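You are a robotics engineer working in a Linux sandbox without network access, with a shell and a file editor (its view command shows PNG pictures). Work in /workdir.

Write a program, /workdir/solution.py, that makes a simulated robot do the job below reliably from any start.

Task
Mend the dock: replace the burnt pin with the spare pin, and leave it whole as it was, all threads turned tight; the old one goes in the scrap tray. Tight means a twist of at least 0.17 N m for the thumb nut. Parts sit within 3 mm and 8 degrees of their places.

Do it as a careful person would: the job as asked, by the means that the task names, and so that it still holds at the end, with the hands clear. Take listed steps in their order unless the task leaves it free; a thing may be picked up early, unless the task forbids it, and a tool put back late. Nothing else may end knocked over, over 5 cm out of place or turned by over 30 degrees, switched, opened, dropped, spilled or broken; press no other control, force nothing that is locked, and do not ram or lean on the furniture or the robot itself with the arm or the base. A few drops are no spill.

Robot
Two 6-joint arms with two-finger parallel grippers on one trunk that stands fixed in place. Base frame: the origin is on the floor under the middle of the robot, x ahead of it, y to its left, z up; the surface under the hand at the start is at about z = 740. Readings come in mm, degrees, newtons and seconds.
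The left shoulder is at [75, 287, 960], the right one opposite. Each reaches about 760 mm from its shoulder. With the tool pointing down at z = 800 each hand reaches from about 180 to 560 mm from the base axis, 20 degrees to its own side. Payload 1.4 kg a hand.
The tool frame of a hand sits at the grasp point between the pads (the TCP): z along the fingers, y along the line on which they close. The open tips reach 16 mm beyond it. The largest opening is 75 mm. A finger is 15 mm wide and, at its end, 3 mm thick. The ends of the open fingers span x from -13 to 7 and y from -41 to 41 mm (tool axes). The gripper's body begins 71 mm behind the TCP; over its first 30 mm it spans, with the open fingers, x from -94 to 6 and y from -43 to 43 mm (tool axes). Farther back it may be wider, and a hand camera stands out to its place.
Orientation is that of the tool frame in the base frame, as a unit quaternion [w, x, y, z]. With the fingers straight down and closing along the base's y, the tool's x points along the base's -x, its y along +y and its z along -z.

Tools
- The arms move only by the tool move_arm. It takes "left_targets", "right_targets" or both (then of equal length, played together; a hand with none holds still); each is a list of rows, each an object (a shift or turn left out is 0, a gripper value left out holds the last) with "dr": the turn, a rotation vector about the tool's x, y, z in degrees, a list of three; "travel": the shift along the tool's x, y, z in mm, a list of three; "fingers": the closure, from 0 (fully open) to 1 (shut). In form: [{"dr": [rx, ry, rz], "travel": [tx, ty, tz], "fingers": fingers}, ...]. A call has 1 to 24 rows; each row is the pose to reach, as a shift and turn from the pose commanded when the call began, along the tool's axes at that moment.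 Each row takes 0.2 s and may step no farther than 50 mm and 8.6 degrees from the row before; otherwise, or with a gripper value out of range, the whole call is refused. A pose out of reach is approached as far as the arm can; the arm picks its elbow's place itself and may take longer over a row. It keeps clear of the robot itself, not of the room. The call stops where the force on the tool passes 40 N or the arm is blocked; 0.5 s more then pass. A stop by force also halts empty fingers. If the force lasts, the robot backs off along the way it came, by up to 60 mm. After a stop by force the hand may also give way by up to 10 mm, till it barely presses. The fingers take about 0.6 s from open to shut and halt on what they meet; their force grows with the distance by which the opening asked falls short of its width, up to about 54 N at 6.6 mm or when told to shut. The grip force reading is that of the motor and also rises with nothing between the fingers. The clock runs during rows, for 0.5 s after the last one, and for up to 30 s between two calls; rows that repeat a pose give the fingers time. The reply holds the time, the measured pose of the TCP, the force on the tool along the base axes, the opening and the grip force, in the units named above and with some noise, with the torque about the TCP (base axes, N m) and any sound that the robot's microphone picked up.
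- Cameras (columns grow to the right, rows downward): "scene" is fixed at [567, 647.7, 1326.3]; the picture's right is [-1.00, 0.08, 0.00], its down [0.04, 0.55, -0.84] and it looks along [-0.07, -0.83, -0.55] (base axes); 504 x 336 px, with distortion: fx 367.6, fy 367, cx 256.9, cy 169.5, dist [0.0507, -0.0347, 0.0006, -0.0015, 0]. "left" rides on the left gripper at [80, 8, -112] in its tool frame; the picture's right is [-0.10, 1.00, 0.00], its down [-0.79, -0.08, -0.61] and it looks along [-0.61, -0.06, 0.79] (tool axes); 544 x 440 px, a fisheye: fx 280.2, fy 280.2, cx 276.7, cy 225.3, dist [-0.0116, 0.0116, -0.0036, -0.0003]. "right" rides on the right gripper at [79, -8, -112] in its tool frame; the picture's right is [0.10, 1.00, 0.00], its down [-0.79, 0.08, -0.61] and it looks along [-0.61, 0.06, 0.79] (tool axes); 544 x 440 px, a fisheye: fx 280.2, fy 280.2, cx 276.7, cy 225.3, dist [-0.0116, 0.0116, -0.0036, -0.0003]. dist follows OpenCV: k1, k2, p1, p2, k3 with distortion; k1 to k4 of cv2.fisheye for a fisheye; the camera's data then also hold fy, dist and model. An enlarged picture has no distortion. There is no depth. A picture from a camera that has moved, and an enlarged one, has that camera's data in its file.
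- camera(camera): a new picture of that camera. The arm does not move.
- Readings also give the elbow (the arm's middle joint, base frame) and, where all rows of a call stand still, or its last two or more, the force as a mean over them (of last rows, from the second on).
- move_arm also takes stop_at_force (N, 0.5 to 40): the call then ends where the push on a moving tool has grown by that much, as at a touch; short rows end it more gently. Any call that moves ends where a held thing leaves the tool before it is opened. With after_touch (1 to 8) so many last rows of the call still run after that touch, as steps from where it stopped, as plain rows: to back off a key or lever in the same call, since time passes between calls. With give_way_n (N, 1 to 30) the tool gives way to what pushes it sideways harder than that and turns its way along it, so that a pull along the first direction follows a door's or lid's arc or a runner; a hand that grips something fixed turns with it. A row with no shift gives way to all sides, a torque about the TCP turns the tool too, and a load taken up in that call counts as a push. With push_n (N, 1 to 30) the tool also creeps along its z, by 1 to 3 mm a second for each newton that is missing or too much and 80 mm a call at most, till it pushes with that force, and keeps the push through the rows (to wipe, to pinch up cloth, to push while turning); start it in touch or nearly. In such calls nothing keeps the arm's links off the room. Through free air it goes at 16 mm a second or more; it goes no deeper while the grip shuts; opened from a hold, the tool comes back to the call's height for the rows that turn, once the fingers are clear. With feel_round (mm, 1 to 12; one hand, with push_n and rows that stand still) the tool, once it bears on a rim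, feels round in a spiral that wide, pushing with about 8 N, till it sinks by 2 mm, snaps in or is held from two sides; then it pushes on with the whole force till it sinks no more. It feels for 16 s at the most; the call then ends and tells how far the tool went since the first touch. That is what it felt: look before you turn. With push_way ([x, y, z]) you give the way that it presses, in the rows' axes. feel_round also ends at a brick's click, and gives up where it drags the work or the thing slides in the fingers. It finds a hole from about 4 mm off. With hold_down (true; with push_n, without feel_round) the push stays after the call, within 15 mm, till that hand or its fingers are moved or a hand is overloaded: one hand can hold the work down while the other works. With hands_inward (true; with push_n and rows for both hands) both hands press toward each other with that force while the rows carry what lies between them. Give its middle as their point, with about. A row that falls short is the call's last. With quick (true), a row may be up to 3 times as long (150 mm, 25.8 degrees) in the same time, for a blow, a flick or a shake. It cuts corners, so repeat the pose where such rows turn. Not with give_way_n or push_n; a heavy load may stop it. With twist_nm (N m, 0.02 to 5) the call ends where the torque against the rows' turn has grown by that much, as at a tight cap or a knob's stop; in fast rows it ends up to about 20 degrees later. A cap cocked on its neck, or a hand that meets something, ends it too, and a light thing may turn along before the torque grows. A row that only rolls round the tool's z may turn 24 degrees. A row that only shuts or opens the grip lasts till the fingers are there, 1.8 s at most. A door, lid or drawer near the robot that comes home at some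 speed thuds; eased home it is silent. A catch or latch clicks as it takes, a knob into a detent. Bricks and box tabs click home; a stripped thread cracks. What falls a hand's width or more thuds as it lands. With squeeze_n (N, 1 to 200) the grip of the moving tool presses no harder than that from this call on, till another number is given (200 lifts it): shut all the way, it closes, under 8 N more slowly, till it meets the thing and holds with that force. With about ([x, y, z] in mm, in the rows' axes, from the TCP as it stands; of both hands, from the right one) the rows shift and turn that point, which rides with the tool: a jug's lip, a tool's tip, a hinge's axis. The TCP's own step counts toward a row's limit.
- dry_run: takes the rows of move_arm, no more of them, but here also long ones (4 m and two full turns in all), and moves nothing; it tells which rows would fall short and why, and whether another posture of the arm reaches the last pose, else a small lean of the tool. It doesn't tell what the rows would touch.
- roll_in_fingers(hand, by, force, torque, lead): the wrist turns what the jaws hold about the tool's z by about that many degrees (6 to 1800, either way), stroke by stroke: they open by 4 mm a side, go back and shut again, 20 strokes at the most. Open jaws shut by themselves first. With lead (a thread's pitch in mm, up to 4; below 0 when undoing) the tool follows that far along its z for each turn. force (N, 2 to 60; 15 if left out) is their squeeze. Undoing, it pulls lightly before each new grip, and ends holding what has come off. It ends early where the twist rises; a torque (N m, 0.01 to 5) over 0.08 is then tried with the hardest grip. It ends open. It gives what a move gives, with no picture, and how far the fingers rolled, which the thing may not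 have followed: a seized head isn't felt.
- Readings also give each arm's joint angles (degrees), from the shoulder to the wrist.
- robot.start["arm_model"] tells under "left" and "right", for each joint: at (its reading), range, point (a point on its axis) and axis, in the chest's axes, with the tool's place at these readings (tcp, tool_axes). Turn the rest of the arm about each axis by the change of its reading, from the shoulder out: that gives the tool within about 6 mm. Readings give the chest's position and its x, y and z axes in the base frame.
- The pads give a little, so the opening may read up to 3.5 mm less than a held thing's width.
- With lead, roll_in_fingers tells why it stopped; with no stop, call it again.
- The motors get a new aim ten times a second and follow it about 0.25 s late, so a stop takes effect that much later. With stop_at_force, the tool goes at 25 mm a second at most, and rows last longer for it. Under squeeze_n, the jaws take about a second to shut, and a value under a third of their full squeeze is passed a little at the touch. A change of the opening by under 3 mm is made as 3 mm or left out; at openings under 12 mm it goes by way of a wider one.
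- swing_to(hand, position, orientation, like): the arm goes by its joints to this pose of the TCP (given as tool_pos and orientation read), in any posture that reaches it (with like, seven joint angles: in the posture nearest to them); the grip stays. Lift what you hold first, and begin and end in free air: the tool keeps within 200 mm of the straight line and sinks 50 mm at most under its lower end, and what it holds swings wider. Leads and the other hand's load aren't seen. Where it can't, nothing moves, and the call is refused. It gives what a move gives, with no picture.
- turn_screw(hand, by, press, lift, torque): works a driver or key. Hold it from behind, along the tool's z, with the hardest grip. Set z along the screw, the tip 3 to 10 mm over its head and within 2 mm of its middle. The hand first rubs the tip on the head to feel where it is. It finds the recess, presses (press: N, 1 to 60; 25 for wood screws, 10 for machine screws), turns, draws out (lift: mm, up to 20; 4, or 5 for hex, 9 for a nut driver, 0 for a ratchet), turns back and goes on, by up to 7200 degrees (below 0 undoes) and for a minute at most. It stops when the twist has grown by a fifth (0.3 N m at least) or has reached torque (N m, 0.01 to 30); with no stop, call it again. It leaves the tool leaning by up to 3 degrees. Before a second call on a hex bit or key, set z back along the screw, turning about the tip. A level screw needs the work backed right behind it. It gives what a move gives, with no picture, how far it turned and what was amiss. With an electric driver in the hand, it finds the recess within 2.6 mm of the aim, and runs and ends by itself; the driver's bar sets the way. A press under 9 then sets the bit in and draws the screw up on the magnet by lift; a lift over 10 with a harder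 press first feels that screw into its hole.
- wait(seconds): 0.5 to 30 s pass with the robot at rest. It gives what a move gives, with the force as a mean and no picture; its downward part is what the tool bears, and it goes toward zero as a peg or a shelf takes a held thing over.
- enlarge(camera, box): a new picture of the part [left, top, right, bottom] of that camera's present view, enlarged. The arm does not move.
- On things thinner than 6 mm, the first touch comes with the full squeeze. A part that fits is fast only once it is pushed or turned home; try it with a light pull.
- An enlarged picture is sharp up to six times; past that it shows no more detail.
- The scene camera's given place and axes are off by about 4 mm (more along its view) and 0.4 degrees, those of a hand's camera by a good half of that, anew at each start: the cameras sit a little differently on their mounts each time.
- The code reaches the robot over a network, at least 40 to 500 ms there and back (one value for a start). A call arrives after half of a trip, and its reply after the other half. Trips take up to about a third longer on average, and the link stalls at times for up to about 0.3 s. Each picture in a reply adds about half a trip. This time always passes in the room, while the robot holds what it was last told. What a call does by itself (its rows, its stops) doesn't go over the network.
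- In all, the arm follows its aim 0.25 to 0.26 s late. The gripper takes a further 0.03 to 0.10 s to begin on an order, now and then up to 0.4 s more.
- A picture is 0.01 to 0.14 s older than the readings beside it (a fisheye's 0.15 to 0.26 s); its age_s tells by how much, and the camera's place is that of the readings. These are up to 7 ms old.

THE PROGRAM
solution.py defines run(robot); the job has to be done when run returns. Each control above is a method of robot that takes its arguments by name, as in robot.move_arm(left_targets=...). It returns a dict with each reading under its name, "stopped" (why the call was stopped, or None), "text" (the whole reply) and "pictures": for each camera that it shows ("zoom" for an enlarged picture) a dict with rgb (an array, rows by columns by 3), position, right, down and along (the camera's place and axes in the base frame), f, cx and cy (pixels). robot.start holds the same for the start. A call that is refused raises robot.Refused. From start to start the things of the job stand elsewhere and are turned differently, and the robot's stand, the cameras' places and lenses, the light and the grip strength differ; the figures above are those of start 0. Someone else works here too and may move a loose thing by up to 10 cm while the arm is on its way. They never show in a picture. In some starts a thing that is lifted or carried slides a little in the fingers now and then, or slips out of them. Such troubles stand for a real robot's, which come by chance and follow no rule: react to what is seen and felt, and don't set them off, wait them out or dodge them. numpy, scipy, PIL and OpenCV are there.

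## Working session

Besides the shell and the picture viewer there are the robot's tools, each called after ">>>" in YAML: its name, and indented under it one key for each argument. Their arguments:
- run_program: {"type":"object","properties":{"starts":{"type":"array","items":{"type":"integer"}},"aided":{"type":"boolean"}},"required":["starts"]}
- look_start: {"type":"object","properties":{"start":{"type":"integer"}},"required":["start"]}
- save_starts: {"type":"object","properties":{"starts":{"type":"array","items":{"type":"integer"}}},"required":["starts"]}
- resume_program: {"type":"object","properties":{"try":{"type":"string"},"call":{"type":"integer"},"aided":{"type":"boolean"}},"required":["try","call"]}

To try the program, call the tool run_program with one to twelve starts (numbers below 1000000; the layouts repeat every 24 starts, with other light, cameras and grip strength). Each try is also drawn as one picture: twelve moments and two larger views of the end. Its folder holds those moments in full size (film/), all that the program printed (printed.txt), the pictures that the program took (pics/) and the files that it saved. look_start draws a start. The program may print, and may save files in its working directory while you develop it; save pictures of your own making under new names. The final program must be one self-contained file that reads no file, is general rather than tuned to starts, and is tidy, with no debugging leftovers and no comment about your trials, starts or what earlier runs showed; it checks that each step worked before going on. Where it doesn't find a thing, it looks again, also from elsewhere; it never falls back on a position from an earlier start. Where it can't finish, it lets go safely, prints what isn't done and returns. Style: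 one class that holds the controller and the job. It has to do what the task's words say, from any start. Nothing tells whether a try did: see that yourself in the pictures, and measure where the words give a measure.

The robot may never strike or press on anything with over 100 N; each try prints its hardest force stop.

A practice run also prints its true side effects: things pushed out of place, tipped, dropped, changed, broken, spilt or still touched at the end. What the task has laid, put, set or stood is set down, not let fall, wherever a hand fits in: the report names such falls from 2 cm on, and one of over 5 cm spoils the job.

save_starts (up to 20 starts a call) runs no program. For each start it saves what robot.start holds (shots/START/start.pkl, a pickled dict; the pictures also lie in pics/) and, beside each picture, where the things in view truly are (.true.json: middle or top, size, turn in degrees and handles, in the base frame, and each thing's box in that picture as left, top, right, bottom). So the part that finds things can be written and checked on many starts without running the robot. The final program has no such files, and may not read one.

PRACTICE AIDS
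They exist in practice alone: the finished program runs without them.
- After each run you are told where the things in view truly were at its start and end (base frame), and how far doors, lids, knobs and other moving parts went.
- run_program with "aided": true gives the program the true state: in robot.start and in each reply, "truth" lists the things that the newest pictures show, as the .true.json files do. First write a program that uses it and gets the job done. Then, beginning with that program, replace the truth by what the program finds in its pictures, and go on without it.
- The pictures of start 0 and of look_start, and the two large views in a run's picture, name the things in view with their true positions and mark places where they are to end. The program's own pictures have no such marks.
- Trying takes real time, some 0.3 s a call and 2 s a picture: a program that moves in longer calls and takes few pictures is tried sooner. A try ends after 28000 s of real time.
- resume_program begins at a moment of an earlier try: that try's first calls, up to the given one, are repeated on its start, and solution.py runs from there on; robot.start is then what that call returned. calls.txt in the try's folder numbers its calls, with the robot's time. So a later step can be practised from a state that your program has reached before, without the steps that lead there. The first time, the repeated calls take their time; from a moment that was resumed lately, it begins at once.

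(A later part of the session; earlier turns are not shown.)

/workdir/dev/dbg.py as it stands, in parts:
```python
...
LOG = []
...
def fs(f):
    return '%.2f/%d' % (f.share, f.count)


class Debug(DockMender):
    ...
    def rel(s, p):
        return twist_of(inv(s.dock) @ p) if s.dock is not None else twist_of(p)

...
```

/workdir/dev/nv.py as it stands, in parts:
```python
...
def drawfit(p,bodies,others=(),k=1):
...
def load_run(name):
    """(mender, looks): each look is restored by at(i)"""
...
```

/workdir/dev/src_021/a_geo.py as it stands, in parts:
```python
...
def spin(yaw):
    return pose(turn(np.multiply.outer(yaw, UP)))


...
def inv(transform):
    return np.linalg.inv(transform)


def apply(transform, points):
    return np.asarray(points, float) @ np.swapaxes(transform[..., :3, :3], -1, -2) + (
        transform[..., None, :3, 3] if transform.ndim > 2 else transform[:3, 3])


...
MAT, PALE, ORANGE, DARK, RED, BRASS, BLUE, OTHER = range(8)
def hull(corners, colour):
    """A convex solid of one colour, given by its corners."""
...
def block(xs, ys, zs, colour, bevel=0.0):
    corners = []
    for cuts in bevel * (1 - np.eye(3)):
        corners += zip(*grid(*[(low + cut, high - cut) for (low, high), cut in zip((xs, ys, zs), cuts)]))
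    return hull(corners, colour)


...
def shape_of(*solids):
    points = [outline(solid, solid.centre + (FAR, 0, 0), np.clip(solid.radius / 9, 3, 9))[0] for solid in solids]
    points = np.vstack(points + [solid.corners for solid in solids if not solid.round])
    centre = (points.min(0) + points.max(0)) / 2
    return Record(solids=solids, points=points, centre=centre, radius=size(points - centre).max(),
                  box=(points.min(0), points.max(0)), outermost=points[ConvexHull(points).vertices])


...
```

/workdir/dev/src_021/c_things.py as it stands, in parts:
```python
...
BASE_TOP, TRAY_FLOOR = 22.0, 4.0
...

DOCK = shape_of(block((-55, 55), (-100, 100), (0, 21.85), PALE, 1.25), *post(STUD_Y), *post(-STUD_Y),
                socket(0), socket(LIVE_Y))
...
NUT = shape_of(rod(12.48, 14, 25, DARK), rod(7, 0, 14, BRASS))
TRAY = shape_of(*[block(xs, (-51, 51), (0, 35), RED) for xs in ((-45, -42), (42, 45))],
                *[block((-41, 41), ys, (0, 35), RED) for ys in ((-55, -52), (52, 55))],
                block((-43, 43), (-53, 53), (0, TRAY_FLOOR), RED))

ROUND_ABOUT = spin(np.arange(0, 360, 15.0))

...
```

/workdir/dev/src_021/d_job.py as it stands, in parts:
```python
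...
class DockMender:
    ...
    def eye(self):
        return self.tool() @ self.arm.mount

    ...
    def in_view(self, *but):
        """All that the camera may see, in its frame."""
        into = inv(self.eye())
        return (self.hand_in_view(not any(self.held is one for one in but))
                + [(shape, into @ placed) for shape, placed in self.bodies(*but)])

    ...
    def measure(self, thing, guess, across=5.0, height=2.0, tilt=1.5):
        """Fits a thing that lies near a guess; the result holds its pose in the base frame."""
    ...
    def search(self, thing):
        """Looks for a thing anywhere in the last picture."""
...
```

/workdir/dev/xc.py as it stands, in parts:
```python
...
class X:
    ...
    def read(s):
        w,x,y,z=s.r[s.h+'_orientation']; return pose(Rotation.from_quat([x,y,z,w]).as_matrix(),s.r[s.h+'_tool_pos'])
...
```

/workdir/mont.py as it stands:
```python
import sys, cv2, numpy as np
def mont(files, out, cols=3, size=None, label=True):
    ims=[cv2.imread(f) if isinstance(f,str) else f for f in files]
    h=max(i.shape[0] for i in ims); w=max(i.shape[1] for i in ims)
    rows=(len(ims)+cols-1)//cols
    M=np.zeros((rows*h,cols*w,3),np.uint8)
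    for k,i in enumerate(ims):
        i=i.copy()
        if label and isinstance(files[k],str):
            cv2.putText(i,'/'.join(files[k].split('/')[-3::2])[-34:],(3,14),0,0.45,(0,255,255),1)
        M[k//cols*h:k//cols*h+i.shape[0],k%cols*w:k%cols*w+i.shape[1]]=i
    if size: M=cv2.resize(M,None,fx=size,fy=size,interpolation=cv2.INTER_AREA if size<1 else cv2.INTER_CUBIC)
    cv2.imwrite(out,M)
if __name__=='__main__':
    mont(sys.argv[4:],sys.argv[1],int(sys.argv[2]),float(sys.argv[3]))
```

```bash
cd /workdir/dev; cat nv.py; cat u6.py; sed -n '/===== put the burnt/,/===== fit the spare/p' ../runs/021_start57/printed.txt | cut -c1-200 | head -40
```

```text
import pickle,sys,json,glob,time
for f in ('a_geo','b_arm','c_things'): exec(open(f'/workdir/src/{f}.py').read())
np.set_printoptions(precision=2,suppress=True,linewidth=170)
sys.path.insert(0,'/workdir')
from mont import mont
def looks(path):
    out=[]
    for s in pickle.load(open(path,'rb')):
        if s.get('cam')=='scene': continue
        if 'box' in s: out[-1].append(picture_of(s,out[-1][0]))
        else: out.append([picture_of(s)])
        out[-1][-1].data=s
    return out
def read_pose(r,h):
    w,x,y,z=r[h+'_orientation']; return pose(Rotation.from_quat([x,y,z,w]).as_matrix(),r[h+'_tool_pos'])
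def bgr(p,k=1,gain=.8): return cv2.resize(np.clip(255*(p.rgb[...,::-1]/255)**gain,0,255).astype(np.uint8),None,fx=k,fy=k,interpolation=cv2.INTER_CUBIC)
def classes(p):
    pal=np.array([(60,140,60),(220,220,220),(0,140,255),(70,40,40),(0,0,220),(0,230,230),(255,0,0)],float)
    w=p.colours**2; return np.clip(np.einsum('chw,ck->hwk',w,pal)/(w.sum(0)+.1)[...,None],0,255).astype(np.uint8)
def drawfit(p,bodies,others=(),k=1):
    im=bgr(p,k)
    for i,b in enumerate(bodies):
        e=edges_of(p,*b,[*bodies[:i],*bodies[i+1:],*others])
        if not len(e.points): continue
        o,s,_=edge_offsets(e,b[1],3); at=project(p,apply(b[1],e.points))
        for a,oo,ss in zip(at,o,s):
            cv2.circle(im,tuple(np.rint((a+.5)*k-.5).astype(int)),1,(0,255,0) if ss>.3 and abs(oo)<1.3 else (0,255,255) if ss>.3 else (255,0,255),-1)
    return im
def load_run(name):
    """(mender, looks): each look is restored by at(i)"""
    g={}; src=''.join(open(f'/workdir/src/{f}.py').read() for f in ('d_job',))+open('/workdir/dev/dbg.py').read()
    exec(src,globals()); np.set_printoptions(precision=2,suppress=True,linewidth=200)
    from PIL import Image
    d=f'/workdir/runs/{name}'; import os
    f=d+'/start.pkl'
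    if not os.path.exists(f): f=sorted(glob.glob('/workdir/runs/*_'+name.split('_')[1]+'/start.pkl'))[-1]
    S=pickle.load(open(f,'rb')); m=Debug(Record(start=S,n=0)); m.t0=time.time(); m.step=0; m.shots=[]; L=pickle.load(open(d+'/looks.pkl','rb'))
    calls=[int(l.split()[0]) for l in open(d+'/calls.txt') if l.split()[-1] in ('camera','enlarge')]
    fl=sorted((f for f in glob.glob(d+'/pics/*.png') if not os.path.basename(f).startswith('000')),key=lambda f:int(os.path.basename(f).split('_')[0]))
    files=dict(zip(calls[::-1],fl[::-1]))
    def pic(n,whole=None):
        fs=[files[n]] if n in files else []
        if not fs or ('zoom' in fs[0])!=(whole is not None): return None
        j=json.load(open(fs[0][:-3]+'json')); j['rgb']=np.array(Image.open(fs[0]).convert('RGB')); return picture_of(j,whole)
    def at(n):
        l=[l for l in L if l['n']<=n][-1]; m.held=None; m.restore(l); m.reading=l['reading']; m.pictures=[pic(l['n'])]
        while (p:=pic(l['n']+len(m.pictures),m.pictures[0])) is not None: m.pictures.append(p)
        return l
    return m,L,at
from nv import *
import nv,sys
ims=[]
for spec in sys.argv[1:]:
  name,ns=spec.split(':')
  m,L,at=load_run(name)
  m.say=lambda *a:None
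  for n in map(int,ns.split(',')):
    l=at(n)
    for p in m.pictures:
        im=bgr(p); im=cv2.resize(im,None,fx=440/im.shape[0],fy=440/im.shape[0])
        cv2.putText(im,f'{name[-2:]} {l["n"]}',(3,14),0,.5,(255,255,255),1); ims.append(im)
mont(ims,'/tmp/a.png',4,0.8)
 203   441  642 r ===== put the burnt pin in the scrap tray
 203   441  694 r plan burnt pin right DETOUR cost 4.3 w14 from p[ 0.  -3.6 59. ] h-269 l15 to p[-142.9  144.    37. ] h31 l15 tilt 0 52.5s
 203   441  694 r travel p[  0.   -3.6 100. ] h-269 l15 q [  5  54  56  67  73 -85]
 207   477  722 r   measure burnt pin 0.74/100 [ 0.  -1.1 24.   0.7  0.2 -0. ] by [ 0.  -1.1  2. ]
 216   493  734 r   lower ok 9 z [-3.  -0.7 -1.4 -3.8  6.6 -1.4  1.4  5.   0. ] miss [-1.6 -0.5  0.   0.3  0.4  0.1] lead [-0.   0.3 -2. ] F[1.6 0.4 0.4] T[0.03, 0.04, 0.02] w27.6
 218   497  739 r   rise 40 -> 42 True F[-3.2 -0.3 -1. ] T[0.0, -0.04, -0.02] w12.6
 218   497  739 r travel p[-142.9  144.    59. ] h31 l15 q [ 29  33 104  26  88  -1]
 222   503  750 r   load ['0.97/131'] [-3.   0.9  1.3 -1.6 -1.4  0.4] at [-140.6  145.6   23.2    1.6    1.5  -59.7]
 226   510  757 r   press -> 1.4 z [-0.9 -2.7 -5.4] miss [-1.3 -0.6 -5.4 -0.1  0.2  0.2] F[-0.8 -0.9  3.4] T[0.0, 0.0, 0.0] w12.6
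 231   516  765 r   measure burnt pin 0.98/199 [-137.7  147.5    1.5    1.1   -0.3  -60.2] by [0.6 1.  0.1]
 231   516  765 r ===== put the burnt pin in the scrap tray
 231   516  769 r plan burnt pin left final cost 2.7 w14 from p[-138.2  154.    37.8] h-90 l37 to p[ 50.4 299.3  36.2] h-11 l35 tilt 4 3.8s
 231   516  769 r travel p[-263.1 -163.2  250. ] h-25 l10 q [-28  -5 106  67  88  -2]
 232   526  775 l travel p[-138.2  154.    79.5] h-90 l37 q [ 44  47  78  26  65 -40]
 235   533  784 l   dock 1 0.67/123 ok [ 2.   0.1  1.6 -0.3  0.1  0.3] 
 236   533  786 l   dock 2 0.68/123 ok [-0.   0.   0.3  0.   0.1  0. ] 
 236   533  786 l   measure burnt pin 0.96/204 [-136.   144.9   -0.8   -0.1   -0.2  -60.2] by [ 1.7 -2.5 -2.3]
 240   541  792 l   lower ok 4 z [-1.1 -0.3 -1.1  0.1] miss [ 0.2 -0.4  0.1  0.  -0.2 -0. ] lead [ 0.6 -1.9 -1.5] F[-2.   1.6 -0.9] T[-0.05, -0.01, 0.04] w27.9
 242   544  795 l   rise 22 -> 20 True F[-0.8 -0.1 -1.2] T[-0.02, 0.01, 0.02] w12.3
 242   544  795 l travel p[ 50.4 299.3  88.2] h-11 l35 q [27 61 50 35 99 13]
 245   550  803 l   dock 1 0.64/39 ok [-1.8 -2.9  3.  -0.3  0.2 -0.2] 
 246   550  806 l   load ['0.87/143'] [-0.5  0.   0.2 -0.1 -0.9  0. ] at [ 51.5 291.9  59.9   0.9   2.5  17.5]
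 246   550  806 l   dock 2 0.63/38 ok [ 0.1 -0.3  0.1  0.   0.1 -0. ] 
 246   550  806 l   measure scrap tray 0.38/147 [ 74.2 284.  -10.8   3.    6.1  86.1] by [ -2.4 -16.   -5.1]
 246   550  806 l   LOSE scrap tray [ 76.7 300.   -5.7   3.7   1.8  93.3] F[-0.1 -0.1  0.6] T[0.03, 0.03, -0.01] w12.3
 246   550  807 l   ranked scrap tray 9 [(0.49, [64, 300, -3, -2, 0, -1]), (0.47, [60, 301, 0, 5, 1, 178])]
 247   550  809 l   measure scrap tray 0.85/244 [ 62.3 301.5  -1.3  -0.2   1.8  -0.1] by [-1.8  1.4  1.9]
 247   550  810 l   measure scrap tray 0.85/246 [ 62.1 301.5  -1.2   3.    0.3 180. ] by [ 1.8  0.1 -0.8]
Beginning anew: the scrap tray is not where it was.
 247   550  810 l ===== put the burnt pin in the scrap tray
 247   550  810 l plan burnt pin left final cost 0.6 w14  to p[ 57.6 305.1  39.5] h-29 l36 tilt 2 0.3s
 247   550  810 l travel p[ 57.6 305.1  91.5] h-29 l36 q [23 60 52 32 86 -4]
 251   556  820 l   load ['0.95/158'] [-0.1 -0.  -0.   0.1 -0.5 -0.1] at [ 61.  300.7  55.5  -0.1   1.8   0.2]
 251   556  821 l   dock 2 0.69/101 ok [-0.   0.2  0.  -0.  -0.   0. ] 
 251   556  821 l   measure scrap tray 0.61/184 [  63.   298.2   -2.4    1.     1.2 -178.8] by [ 0.9 -3.3 -1.2]
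 251   556  821 l plan burnt pin left final cost 0.4 w14  to p[ 56.8 300.8  38.1] h-28 l37 tilt 1 0.1s
 251   556  821 l travel p[ 56.8 300.8  90.1] h-28 l37 q [25 59 56 28 89 -4]
 254   561  828 l   dock 1 0.66/93 ok [1.  0.8 0.1 0.  0.  0.2] 
 255   561  831 l   load ['0.93/154'] [ 0.  -0.  -0.1  0.  -0.  -0. ] at [ 61.7 301.5  48.7   1.1   0.4   1. ]
 255   561  831 l   dock 2 0.66/92 ok [ 0.1  0.6 -0.2 -0.  -0.   0. ] 
```

```bash
cd /workdir/dev; export OMP_NUM_THREADS=1; cat > u9.py <<'EOF'
from nv import *
import nv,sys
ims=[]
for spec in sys.argv[1:]:
  name,ns=spec.split(':')
  m,L,at=load_run(name)
  m.say=lambda *a:None
  for n in map(int,ns.split(',')):
    l=at(n)
    f=m.measure(m.tray,m.tray.pose)
    p=m.pictures[0]
    im=drawfit(p,[(m.tray.shape,inv(m.eye())@f.pose)],m.in_view(m.tray),2)
    cv2.putText(im,f'{name[-2:]} {l["n"]} {f.share:.2f}',(3,14),0,.5,(255,255,255),1); ims.append(im[100:800,150:950])
    print(name,n,f.share,f.count,len(m.pictures))
mont(ims,'/tmp/a.png',2,1.0)
EOF
python3 u9.py 021_start49:223 021_start57:255 021_start48:232 021_start56:228
```

```text
021_start49 223 0.5986842105263158 182 2
021_start57 255 0.6026058631921825 185 2
021_start48 232 0.6948051948051948 214 2
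021_start56 228 0.6594202898550725 182 2
```

View /tmp/a.png

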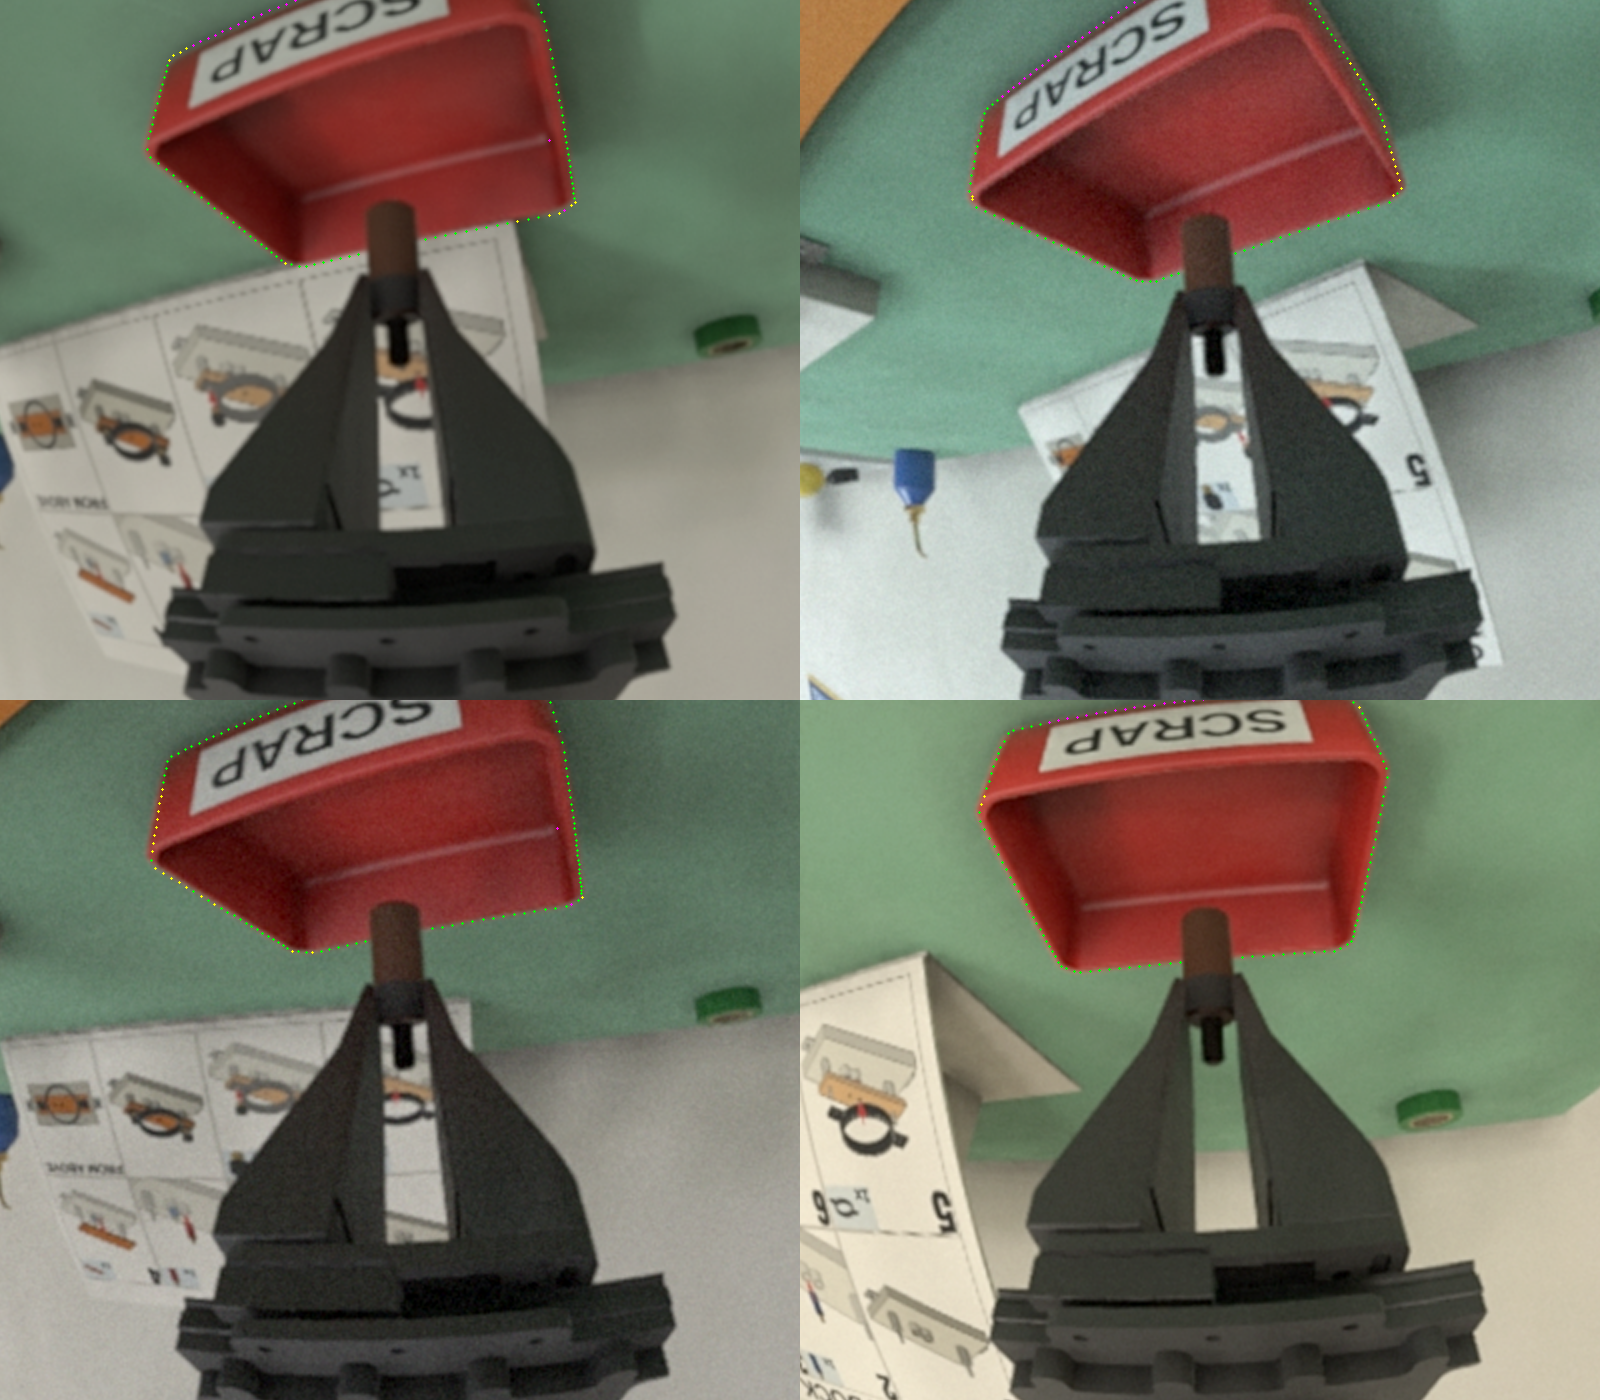

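```bash
cd /workdir/dev; export OMP_NUM_THREADS=1; cat > u10.py <<'EOF'
from nv import *
import nv,sys,re
ims=[]
for s in (48,49,50,51,52,53,56,57):
  name=f'021_start{s}'
  ns=sorted({int(l.split()[0]) for l in open(f'/workdir/runs/{name}/printed.txt') if 'measure scrap tray' in l})
  m,L,at=load_run(name)
  m.say=lambda *a:None
  for n in ns:
    l=at(n)
    if m.tray.pose is None: continue
    f=m.measure(m.tray,m.tray.pose)
    P=m.pictures; m.pictures=P[:1]
    g=m.measure(m.tray,m.tray.pose)
    print(name,n,'all %.2f/%d whole %.2f/%d'%(f.share,f.count,g.share,g.count),m.rel(f.pose),m.rel(g.pose))
    if s in (49,56) and P[1:]: ims.append(drawfit(P[1],[(m.tray.shape,inv(m.eye())@f.pose)],m.in_view(m.tray),1))
mont(ims,'/tmp/a.png',3,1.0)
EOF
python3 u10.py; grep -h "measure scrap tray" ../runs/021_start*/printed.txt | awk '$1<40' | cut -c1-130
```

```text
021_start48 228 all 0.68/215 whole 0.84/129 [ 62.83 305.18  -0.44   0.23   1.37   0.02] [ 64.44 305.3   -1.87   0.11   0.68   0.1 ]
021_start48 232 all 0.69/214 whole 0.85/126 [ 60.1  302.08   0.48   0.01   1.24  -0.31] [ 60.89 302.2   -0.4   -0.01   1.15  -0.14]
021_start49 215 all 0.61/178 whole 0.64/87 [  60.49  306.21   -4.72    0.18    0.68 -179.9 ] [  60.4   306.41   -4.9    -0.42    1.08 -179.56]
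021_start49 219 all 0.60/178 whole 0.63/91 [ 64.47 303.1   -4.     0.26   0.31 179.67] [  62.99  303.95   -3.02   -0.84    2.2  -179.98]
021_start49 223 all 0.60/182 whole 0.63/92 [ 63.49 303.34  -2.93   0.11  -0.75 179.89] [  63.45  303.47   -3.25   -1.72    1.03 -179.96]
021_start50 204 all 0.68/200 whole 0.85/113 [ 62.08 305.65  -3.01   1.99  -0.32 179.91] [  62.75  305.87   -3.78   -1.68    0.36 -179.77]
021_start51 208 all 0.71/214 whole 0.83/118 [ 62.35 304.57  -3.95   0.13   1.28   0.02] [ 63.29 304.72  -4.86   0.11   0.96   0.24]
021_start51 212 all 0.72/211 whole 0.85/117 [ 65.99 303.    -3.84   0.21   0.81  -0.32] [ 66.33 303.26  -4.31   0.28   0.93   0.07]
021_start52 225 all 0.66/201 whole 0.76/109 [ 60.97 305.4   -3.44   1.01  -0.23 179.76] [  61.09  305.67   -3.67   -1.86    0.53 -179.73]
021_start52 229 all 0.68/205 whole 0.79/113 [ 63.85 303.57  -3.1    1.06  -0.13 179.79] [  64.09  303.78   -3.54   -1.61    0.31 -179.83]
021_start52 233 all 0.67/203 whole 0.77/109 [ 60.84 303.97  -0.76   1.01   0.29 179.42] [ 60.99 304.28  -1.09   1.75  -0.06 179.89]
021_start53 220 all 0.70/221 whole 0.83/126 [ 63.34 305.17  -3.65   0.33   1.42   0.04] [ 64.54 305.26  -4.73   0.21   0.97   0.14]
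021_start53 224 all 0.71/214 whole 0.85/122 [ 67.07 303.93  -4.25   0.32   1.15  -0.07] [ 67.69 304.12  -5.     0.29   1.1    0.16]
021_start56 224 all 0.72/183 whole 0.76/104 [ 64.   304.26  -1.22   0.22   1.08   0.12] [ 63.83 304.21  -1.38   0.14   1.46   0.05]
021_start56 228 all 0.66/182 whole 0.76/102 [ 63.59 302.11  -1.12   0.34   1.26  -0.05] [ 63.36 302.12  -1.22   0.35   1.6   -0.09]
021_start57 246 all 0.38/203 whole 0.42/51 [ 77.46 287.55 -14.12   3.18   5.96  86.18] [ 72.15 291.2  -10.27   4.83   6.49  85.36]
021_start57 247 all 0.38/203 whole 0.42/51 [ 77.46 287.55 -14.12   3.18   5.96  86.18] [ 72.15 291.2  -10.27   4.83   6.49  85.36]
021_start57 251 all 0.60/183 whole 0.69/96 [  62.41  298.04   -2.61    0.61    1.06 -179.14] [ 62.51 297.92  -3.31   0.57  -1.26 179.71]
021_start57 255 all 0.60/185 whole 0.69/98 [  62.36  295.49   -2.04    1.35    1.08 -179.07] [ 62.72 295.41  -2.69  -0.01  -1.29 179.75]
  20    40   80 l   measure scrap tray 0.88/125 [ 66.2 306.6  -2.2  -0.1   0.9  -0.4] by [ 7.2  5.8 -2.3]
  20    40   80 l   measure scrap tray 0.87/124 [ 66.1 306.5  -2.2   1.3   0.1 179.6] by [-0.9 -0.6 -1.5]
  20    40   80 l   measure scrap tray 0.88/125 [ 66.7 306.9  -2.5  -0.    0.8  -0.4] by [ 0.8  1.5 -1.3]
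  20    40   80 l   measure scrap tray 0.74/106 [ 81.  311.3  -9.2   6.6   0.4  95.9] by [ 3.6  4.9 -0.2]
  20    40   80 l   measure scrap tray 0.76/109 [ 75.4 307.5  -6.3   7.3   0.9  96.7] by [11.4  6.7 -0.3]
  20    40   81 l   measure scrap tray 0.53/77 [ 57.1 297.1  -1.9   1.    1.1  90.8] by [ 9.5  1.6 -2.1]
  20    43   83 l   measure scrap tray 0.83/137 [ 67.  308.5  -3.4   0.1   0.9  -0.2] by [ 2.1  1.9 -0.5]
  20    43   83 l   measure scrap tray 0.85/141 [ 67.3 309.1  -3.7   1.   -0.1 180. ] by [-0.2  0.3  1.4]
  20    43   84 l   measure scrap tray 0.83/136 [ 67.8 309.5  -4.    0.9  -0.1 179.9] by [-6.5  1.4  2. ]
  20    43   84 l   measure scrap tray 0.84/138 [ 67.5 309.   -3.8   0.1   0.7  -0.1] by [ 5.1 -0.3 -1.8]
  20    43   84 l   measure scrap tray 0.67/112 [ 65.4 303.5  -1.5  11.6   0.9  99.3] by [6.7 5.  0.2]
  20    43   84 l   measure scrap tray 0.65/109 [ 65.1 303.6  -1.6  11.8   1.   99.5] by [-4.3  0.9  1.5]
  20    42   82 l   measure scrap tray 0.81/127 [ 63.9 305.2  -1.1  -0.1   1.2  -0.1] by [3.9 2.6 0.9]
  20    42   82 l   measure scrap tray 0.85/135 [ 67.1 307.8  -2.6   0.8   0.1 179.8] by [-3.4 -0.7  1.1]
  20    42   82 l   measure scrap tray 0.82/128 [ 64.3 305.6  -1.3  -0.1   1.1  -0. ] by [ 0.6 -5.7  0.4]
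  20    42   82 l   measure scrap tray 0.67/102 [ 79.  311.   -7.8   6.8   0.3  96.5] by [ 0.8  2.5 -0.9]
  20    42   82 l   measure scrap tray 0.83/130 [ 65.6 306.5  -1.9   1.3   0.2 179.8] by [-5.4 -0.7  2.7]
  20    42   82 l   measure scrap tray 0.70/114 [ 62.1 299.4   0.9   9.6   1.1  98.9] by [10.8  2.5  1.5]
  25    53   97 r   measure scrap tray 0.88/185 [ 65.1 309.8  -5.8  -0.4   0.3   0.3] by [-3.7  0.   2. ]
  25    53   97 r   measure scrap tray 0.88/185 [ 64.7 309.2  -5.4  -0.5   0.4   0.4] by [-3.   2.4 -1.6]
  25    53   97 r   measure scrap tray 0.87/184 [  65.   309.7   -5.8   -0.5   -0.7 -179.7] by [-6.6  2.4 -0.9]
  25    53   97 r   measure scrap tray 0.88/184 [  65.   309.7   -5.8   -0.4   -0.7 -179.7] by [-8.2  3.1 -1. ]
  25    53   98 r   measure scrap tray 0.48/78 [ 78.7 296.3   5.5   3.9 -12.7  84.3] by [ 7.7 -3.1  6.6]
  25    53   98 r   measure scrap tray 0.88/184 [ 64.7 309.2  -5.3  -0.6   0.4   0.4] by [-2.8  3.  -1.2]
  19    42   82 l   measure scrap tray 0.85/138 [ 64.9 306.6  -2.1  -0.1   1.1   0.1] by [ 4.8  5.1 -0.8]
  19    42   83 l   measure scrap tray 0.88/142 [  67.   308.6   -3.3   -1.     0.1 -179.9] by [-0.9  0.3  1.9]
  19    42   83 l   measure scrap tray 0.87/141 [ 66.2 307.8  -2.9   1.2   0.1 180. ] by [-1.3  2.5  1.6]
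  19    42   83 l   measure scrap tray 0.85/138 [ 64.8 306.5  -2.1  -0.1   1.1   0.2] by [4.  6.3 0.6]
  19    42   83 l   measure scrap tray 0.67/110 [ 63.5 301.9  -0.2  11.8   1.   99.7] by [12.6  3.8 -0.6]
  19    42   83 l   measure scrap tray 0.68/110 [ 65.3 303.6  -1.4  11.7   0.7  99.6] by [0.7 1.7 1.3]
  26    56  107 r   measure scrap tray 0.86/194 [ 65.9 310.6  -7.1  -0.2   0.3   0.2] by [-1.1  2.1 -0.3]
  26    56  107 r   measure scrap tray 0.90/201 [ 65.5 310.   -6.7  -0.3   0.4   0.3] by [ 0.4  5.  -3.6]
  26    56  108 r   measure scrap tray 0.84/190 [  66.   310.8   -7.3   -0.4   -0.3 -179.8] by [-2.9  0.1  1. ]
  26    56  108 r   measure scrap tray 0.89/201 [ 65.3 309.7  -6.5  -0.4   0.4   0.3] by [ 4.6  8.9 -5.5]
  26    56  109 r   measure scrap tray 0.45/109 [ 43.2 289.2   9.3  12.3   1.4  97.6] by [-12.3  -8.5   7.8]
  26    56  109 r   measure scrap tray 0.45/101 [ 61.9 307.2 -12.2   2.9   0.5  91.9] by [-1.1  0.9 -3.6]
  20    48   87 l   measure scrap tray 0.82/136 [ -68.5 -310.1   -5.1   -0.1   -0.4    0.1] by [-2.3 -1.4  1.3]
  20    48   87 l   measure scrap tray 0.82/136 [ -67.6 -308.7   -4.4    1.2   -0.1 -179.9] by [ 4.4  2.8 -2.3]
  20    48   87 l   measure scrap tray 0.53/94 [ -50.2 -293.1    4.     1.9   -8.7  -81.4] by [-6.6 -5.6  5.5]
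  20    48   87 l   measure scrap tray 0.83/137 [ -67.6 -308.8   -4.4    1.1   -0.  -180. ] by [ 6.8  6.9 -2.5]
  20    48   88 l   measure scrap tray 0.49/88 [ -45.3 -290.2    5.8    1.5   -7.3  -82.9] by [-6.1 -6.3  5.7]
  20    48   88 l   measure scrap tray 0.61/102 [ -65.5 -304.2   -2.1    0.9  -13.1  -79.3] by [ 5.1  6.  -2. ]
  21    46   88 l   measure scrap tray 0.79/76 [ 76.7 300.   -5.7   3.7   1.8  93.3] by [ 4.3 -0.5  0. ]
  21    46   88 l   measure scrap tray 0.78/76 [ 71.4 298.2  -3.7   4.4   2.1  93.6] by [ 3.1  1.6 -0.7]
  21    46   88 l   measure scrap tray 0.78/78 [ 54.5 292.5   3.    6.6   2.8  94.7] by [-7.  -1.   1.5]
```

View /tmp/a.png

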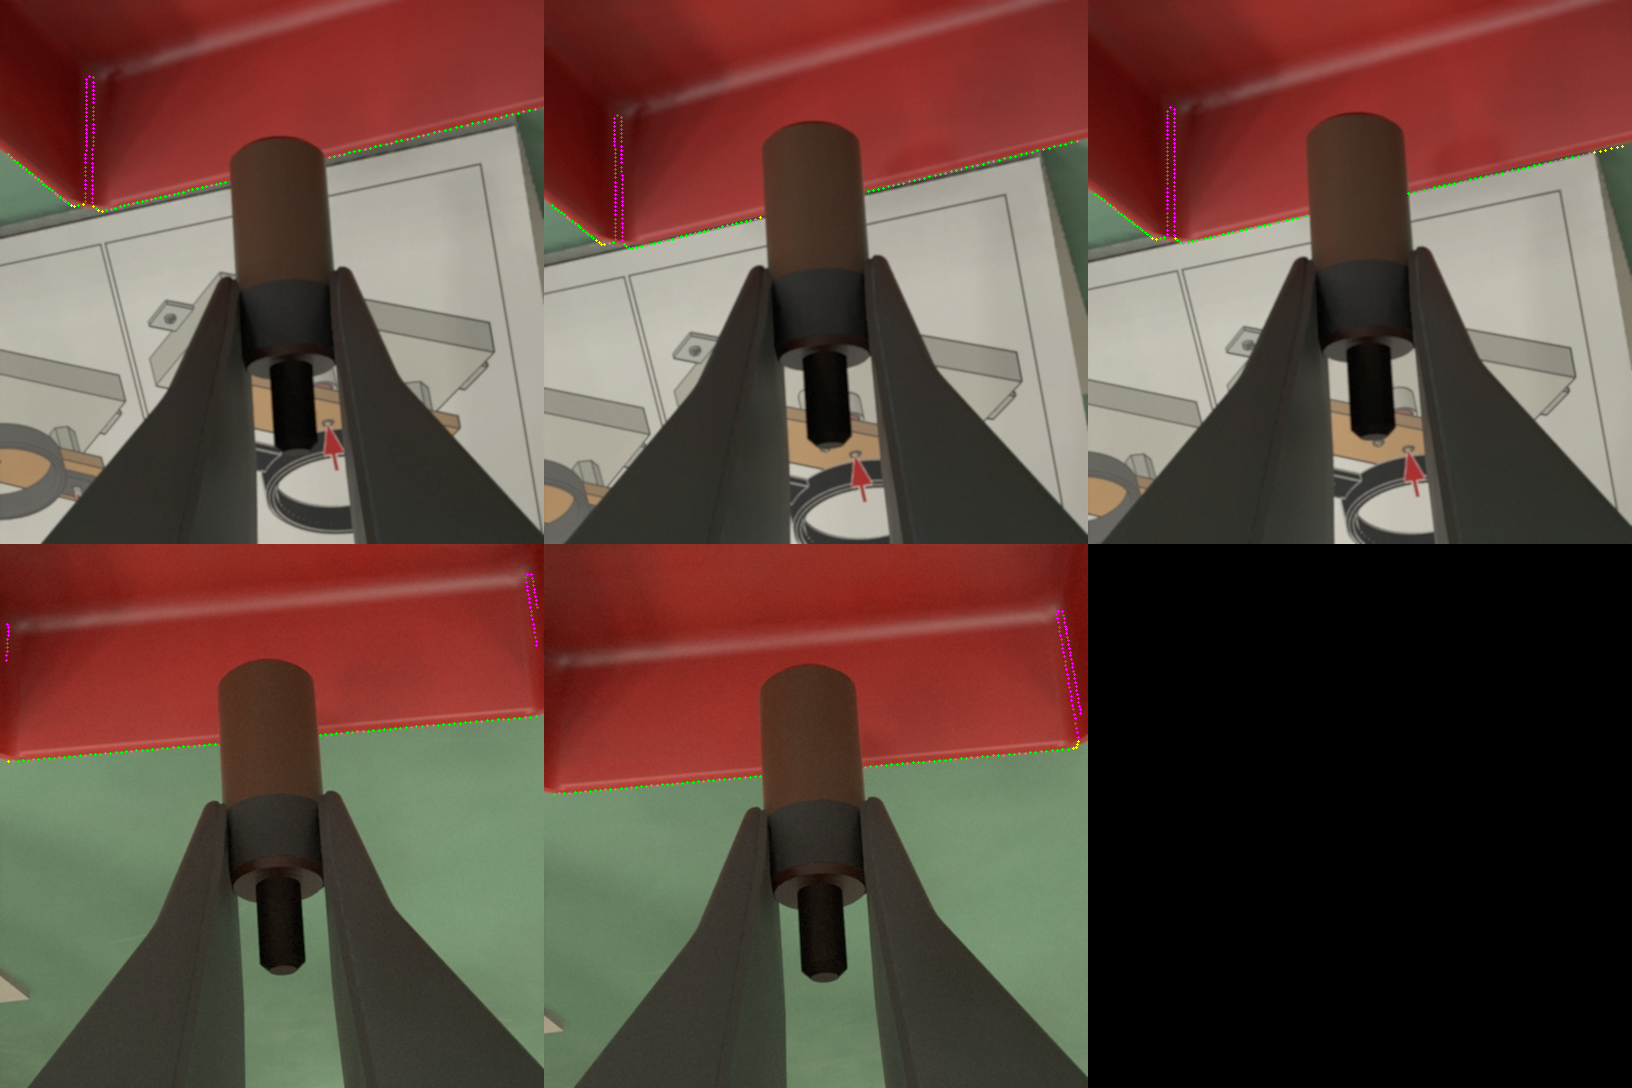

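```bash
cd /workdir/dev; export OMP_NUM_THREADS=1; cat > u11.py <<'EOF'
from nv import *
import nv,sys,re
def tray(a,b,h,c,foot=0):
    def wall(yaw,out,half):
        return hull(apply(spin(yaw),[(x-f,y,z) for x,r in ((out,half),(out-3,half+3)) for z,f in ((0,foot),(h,0)) for y in (f-r,r-f)]),RED)
    return shape_of(*[wall(y,*((b,a-c) if y%180 else (a,b-c))) for y in (0.,90.,180.,270.)],block((-a+4,a-4),(-b+4,b-4),(0,4),RED))
V={'old':TRAY,'c4':tray(45,55,35,4),'c5':tray(45,55,35,5),'c3':tray(45,55,35,3),'h34':tray(45,55,34,4),'h33':tray(45,55,33,4),'44':tray(44,54,34,4),'46':tray(46,56,35,4),'foot':tray(45,55,35,4,1)}
R={k:[] for k in V}
for s in (48,49,50,51,52,53,56,57):
  name=f'021_start{s}'
  ns=sorted({int(l.split()[0]) for l in open(f'/workdir/runs/{name}/printed.txt') if 'measure scrap tray' in l})
  m,L,at=load_run(name)
  m.say=lambda *a:None
  for n in ns:
    l=at(n)
    if m.tray.pose is None or (s==57 and n<250): continue
    for k,v in V.items():
        m.tray.shape=v
        f=m.measure(m.tray,m.tray.pose)
        R[k].append([f.share,*m.rel(f.pose)[:3]])
for k in V: r=np.array(R[k]); print(k,r[:,0].mean().round(3),r[:,0].min().round(2),r[:,1:].mean(0),r[:,1:].std(0))
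EOF
python3 u11.py
```

```text
old 0.664 0.6 [ 62.96 303.24  -2.62] [1.81 2.66 1.47]
c4 0.832 0.73 [ 62.82 303.29  -2.47] [1.72 2.69 1.42]
c5 0.846 0.74 [ 63.1  303.22  -2.73] [1.88 2.69 1.5 ]
c3 0.812 0.74 [ 63.07 303.19  -2.65] [1.7  2.67 1.43]
h34 0.857 0.76 [ 62.6  303.35  -1.55] [1.77 2.62 1.44]
h33 0.87 0.78 [ 62.34 303.41  -0.6 ] [1.76 2.61 1.44]
44 0.84 0.73 [ 60.53 304.15   0.13] [1.81 2.53 1.5 ]
46 0.846 0.76 [ 64.97 302.46  -4.2 ] [1.7  2.84 1.43]
foot 0.847 0.73 [ 62.35 303.5   -2.49] [1.83 2.38 1.49]
```

```bash
cd /workdir/dev; export OMP_NUM_THREADS=1; python3 - <<'EOF'
p='/workdir/src/c_things.py'; s=open(p).read()
old=s[s.index('TRAY = shape_of('):s.index('ROUND_ABOUT =')]
s=s.replace(old,'''TRAY = shape_of(wall(0, 45, 50), wall(90, 55, 40), wall(180, 45, 50), wall(270, 55, 40),
                block((-42, 42), (-52, 52), (0, TRAY_FLOOR), RED))

''')
s=s.replace('''DOCK = shape_of(''','''def wall(yaw, out, reach):
    corners = [(out - inward, side * (reach + inward), z) for inward, side, z in product((0, 3), (-1, 1), (0, 34))]
    return hull(apply(spin(yaw), corners), RED)


DOCK = shape_of(''')
open(p,'w').write(s)
EOF
python3 u10.py | cut -c1-120
cat > u12.py <<'EOF'
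from nv import *
import nv,sys,re
for s in (48,49,50,51,52,53,56,57):
  name=f'021_start{s}'
  n=min({int(l.split()[0]) for l in open(f'/workdir/runs/{name}/printed.txt') if 'measure scrap tray' in l})
  m,L,at=load_run(name)
  m.say=lambda *a:None
  l=at(n); m.pictures=m.pictures[:1]
  extra=[]
  m.zoom=lambda *a:None
  m.tray.pose=None
  r=m.search(m.tray)
  print(name,n,r,m.rel(m.tray.pose) if r else None,[fs(f) for _,f,_ in LOG[-6:]])
EOF
python3 u12.py
```

```text
021_start48 228 all 0.89/220 whole 0.84/125 [ 63.18 305.2   -0.12   0.13   0.35  -0.17] [ 63.77 305.36  -0.79   0.15   0
021_start48 232 all 0.90/219 whole 0.85/122 [ 59.94 302.17   1.22  -0.     0.57  -0.34] [ 60.24 302.31   0.69   0.06   0
021_start49 215 all 0.80/185 whole 0.62/83 [  59.84  306.37   -3.4     0.57    1.05 -179.57] [  59.57  306.51   -3.54   
021_start49 219 all 0.76/176 whole 0.62/86 [ 64.09 303.21  -2.84  -0.03   0.1  179.83] [  63.35  303.75   -2.37   -0.66 
021_start49 223 all 0.76/179 whole 0.66/93 [ 63.44 303.33  -1.89   0.18  -0.75 179.89] [  63.19  303.46   -2.18   -1.51 
021_start50 204 all 0.92/210 whole 0.86/112 [ 61.89 305.71  -2.22   1.03  -0.34 179.95] [  62.11  305.93   -2.65   -1.28
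021_start51 208 all 0.91/214 whole 0.85/119 [ 62.34 304.6   -3.33   0.1    0.53  -0.03] [ 62.61 304.78  -3.77   0.17   0
021_start51 212 all 0.91/211 whole 0.85/116 [ 65.62 303.15  -2.89   0.25   0.31  -0.23] [ 65.68 303.31  -3.2    0.36   0
021_start52 225 all 0.86/204 whole 0.73/102 [ 60.57 305.51  -2.3    0.63  -0.4  179.96] [  60.67  305.69   -2.62   -1.37
021_start52 229 all 0.87/203 whole 0.79/109 [ 63.5  303.68  -2.08   0.41  -0.26 179.93] [  63.52  303.86   -2.36   -1.21
021_start52 233 all 0.85/200 whole 0.76/105 [ 60.46 304.11   0.31   0.42   0.15 179.58] [ 60.49 304.32   0.03   1.27  -0
021_start53 220 all 0.90/227 whole 0.85/126 [ 63.12 305.23  -2.87   0.33   0.83   0.02] [ 63.81 305.31  -3.61   0.26   0
021_start53 224 all 0.91/215 whole 0.86/121 [ 66.98 304.03  -3.54   0.31   0.47  -0.1 ] [ 67.12 304.21  -3.92   0.36   0
021_start56 224 all 0.83/180 whole 0.74/100 [ 63.51 304.27  -0.04   0.23   0.68   0.14] [ 63.26 304.27  -0.16   0.15   1
021_start56 228 all 0.85/181 whole 0.76/99 [ 63.04 302.11   0.11   0.3    0.87  -0.11] [ 62.9  302.13  -0.09   0.28   1.
021_start57 246 all 0.50/208 whole 0.45/54 [ 74.51 289.18 -10.94   3.5    6.52  85.74] [ 72.61 290.64 -10.01   4.6    5.
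021_start57 247 all 0.50/208 whole 0.45/54 [ 74.51 289.18 -10.94   3.5    6.52  85.74] [ 72.61 290.64 -10.01   4.6    5.
021_start57 251 all 0.78/184 whole 0.73/98 [  62.49  298.19   -1.58    0.32    0.77 -179.41] [ 61.8  298.15  -1.98   0.3
021_start57 255 all 0.81/193 whole 0.71/98 [  61.46  295.84   -0.62    1.67    1.42 -178.67] [ 62.02 295.43  -1.45  -0.3Traceback (most recent call last):
  File "/workdir/dev/u12.py", line 13, in <module>
    print(name,n,r,m.rel(m.tray.pose) if r else None,[fs(f) for _,f,_ in LOG[-6:]])
                                                                         ^^^
NameError: name 'LOG' is not defined
```

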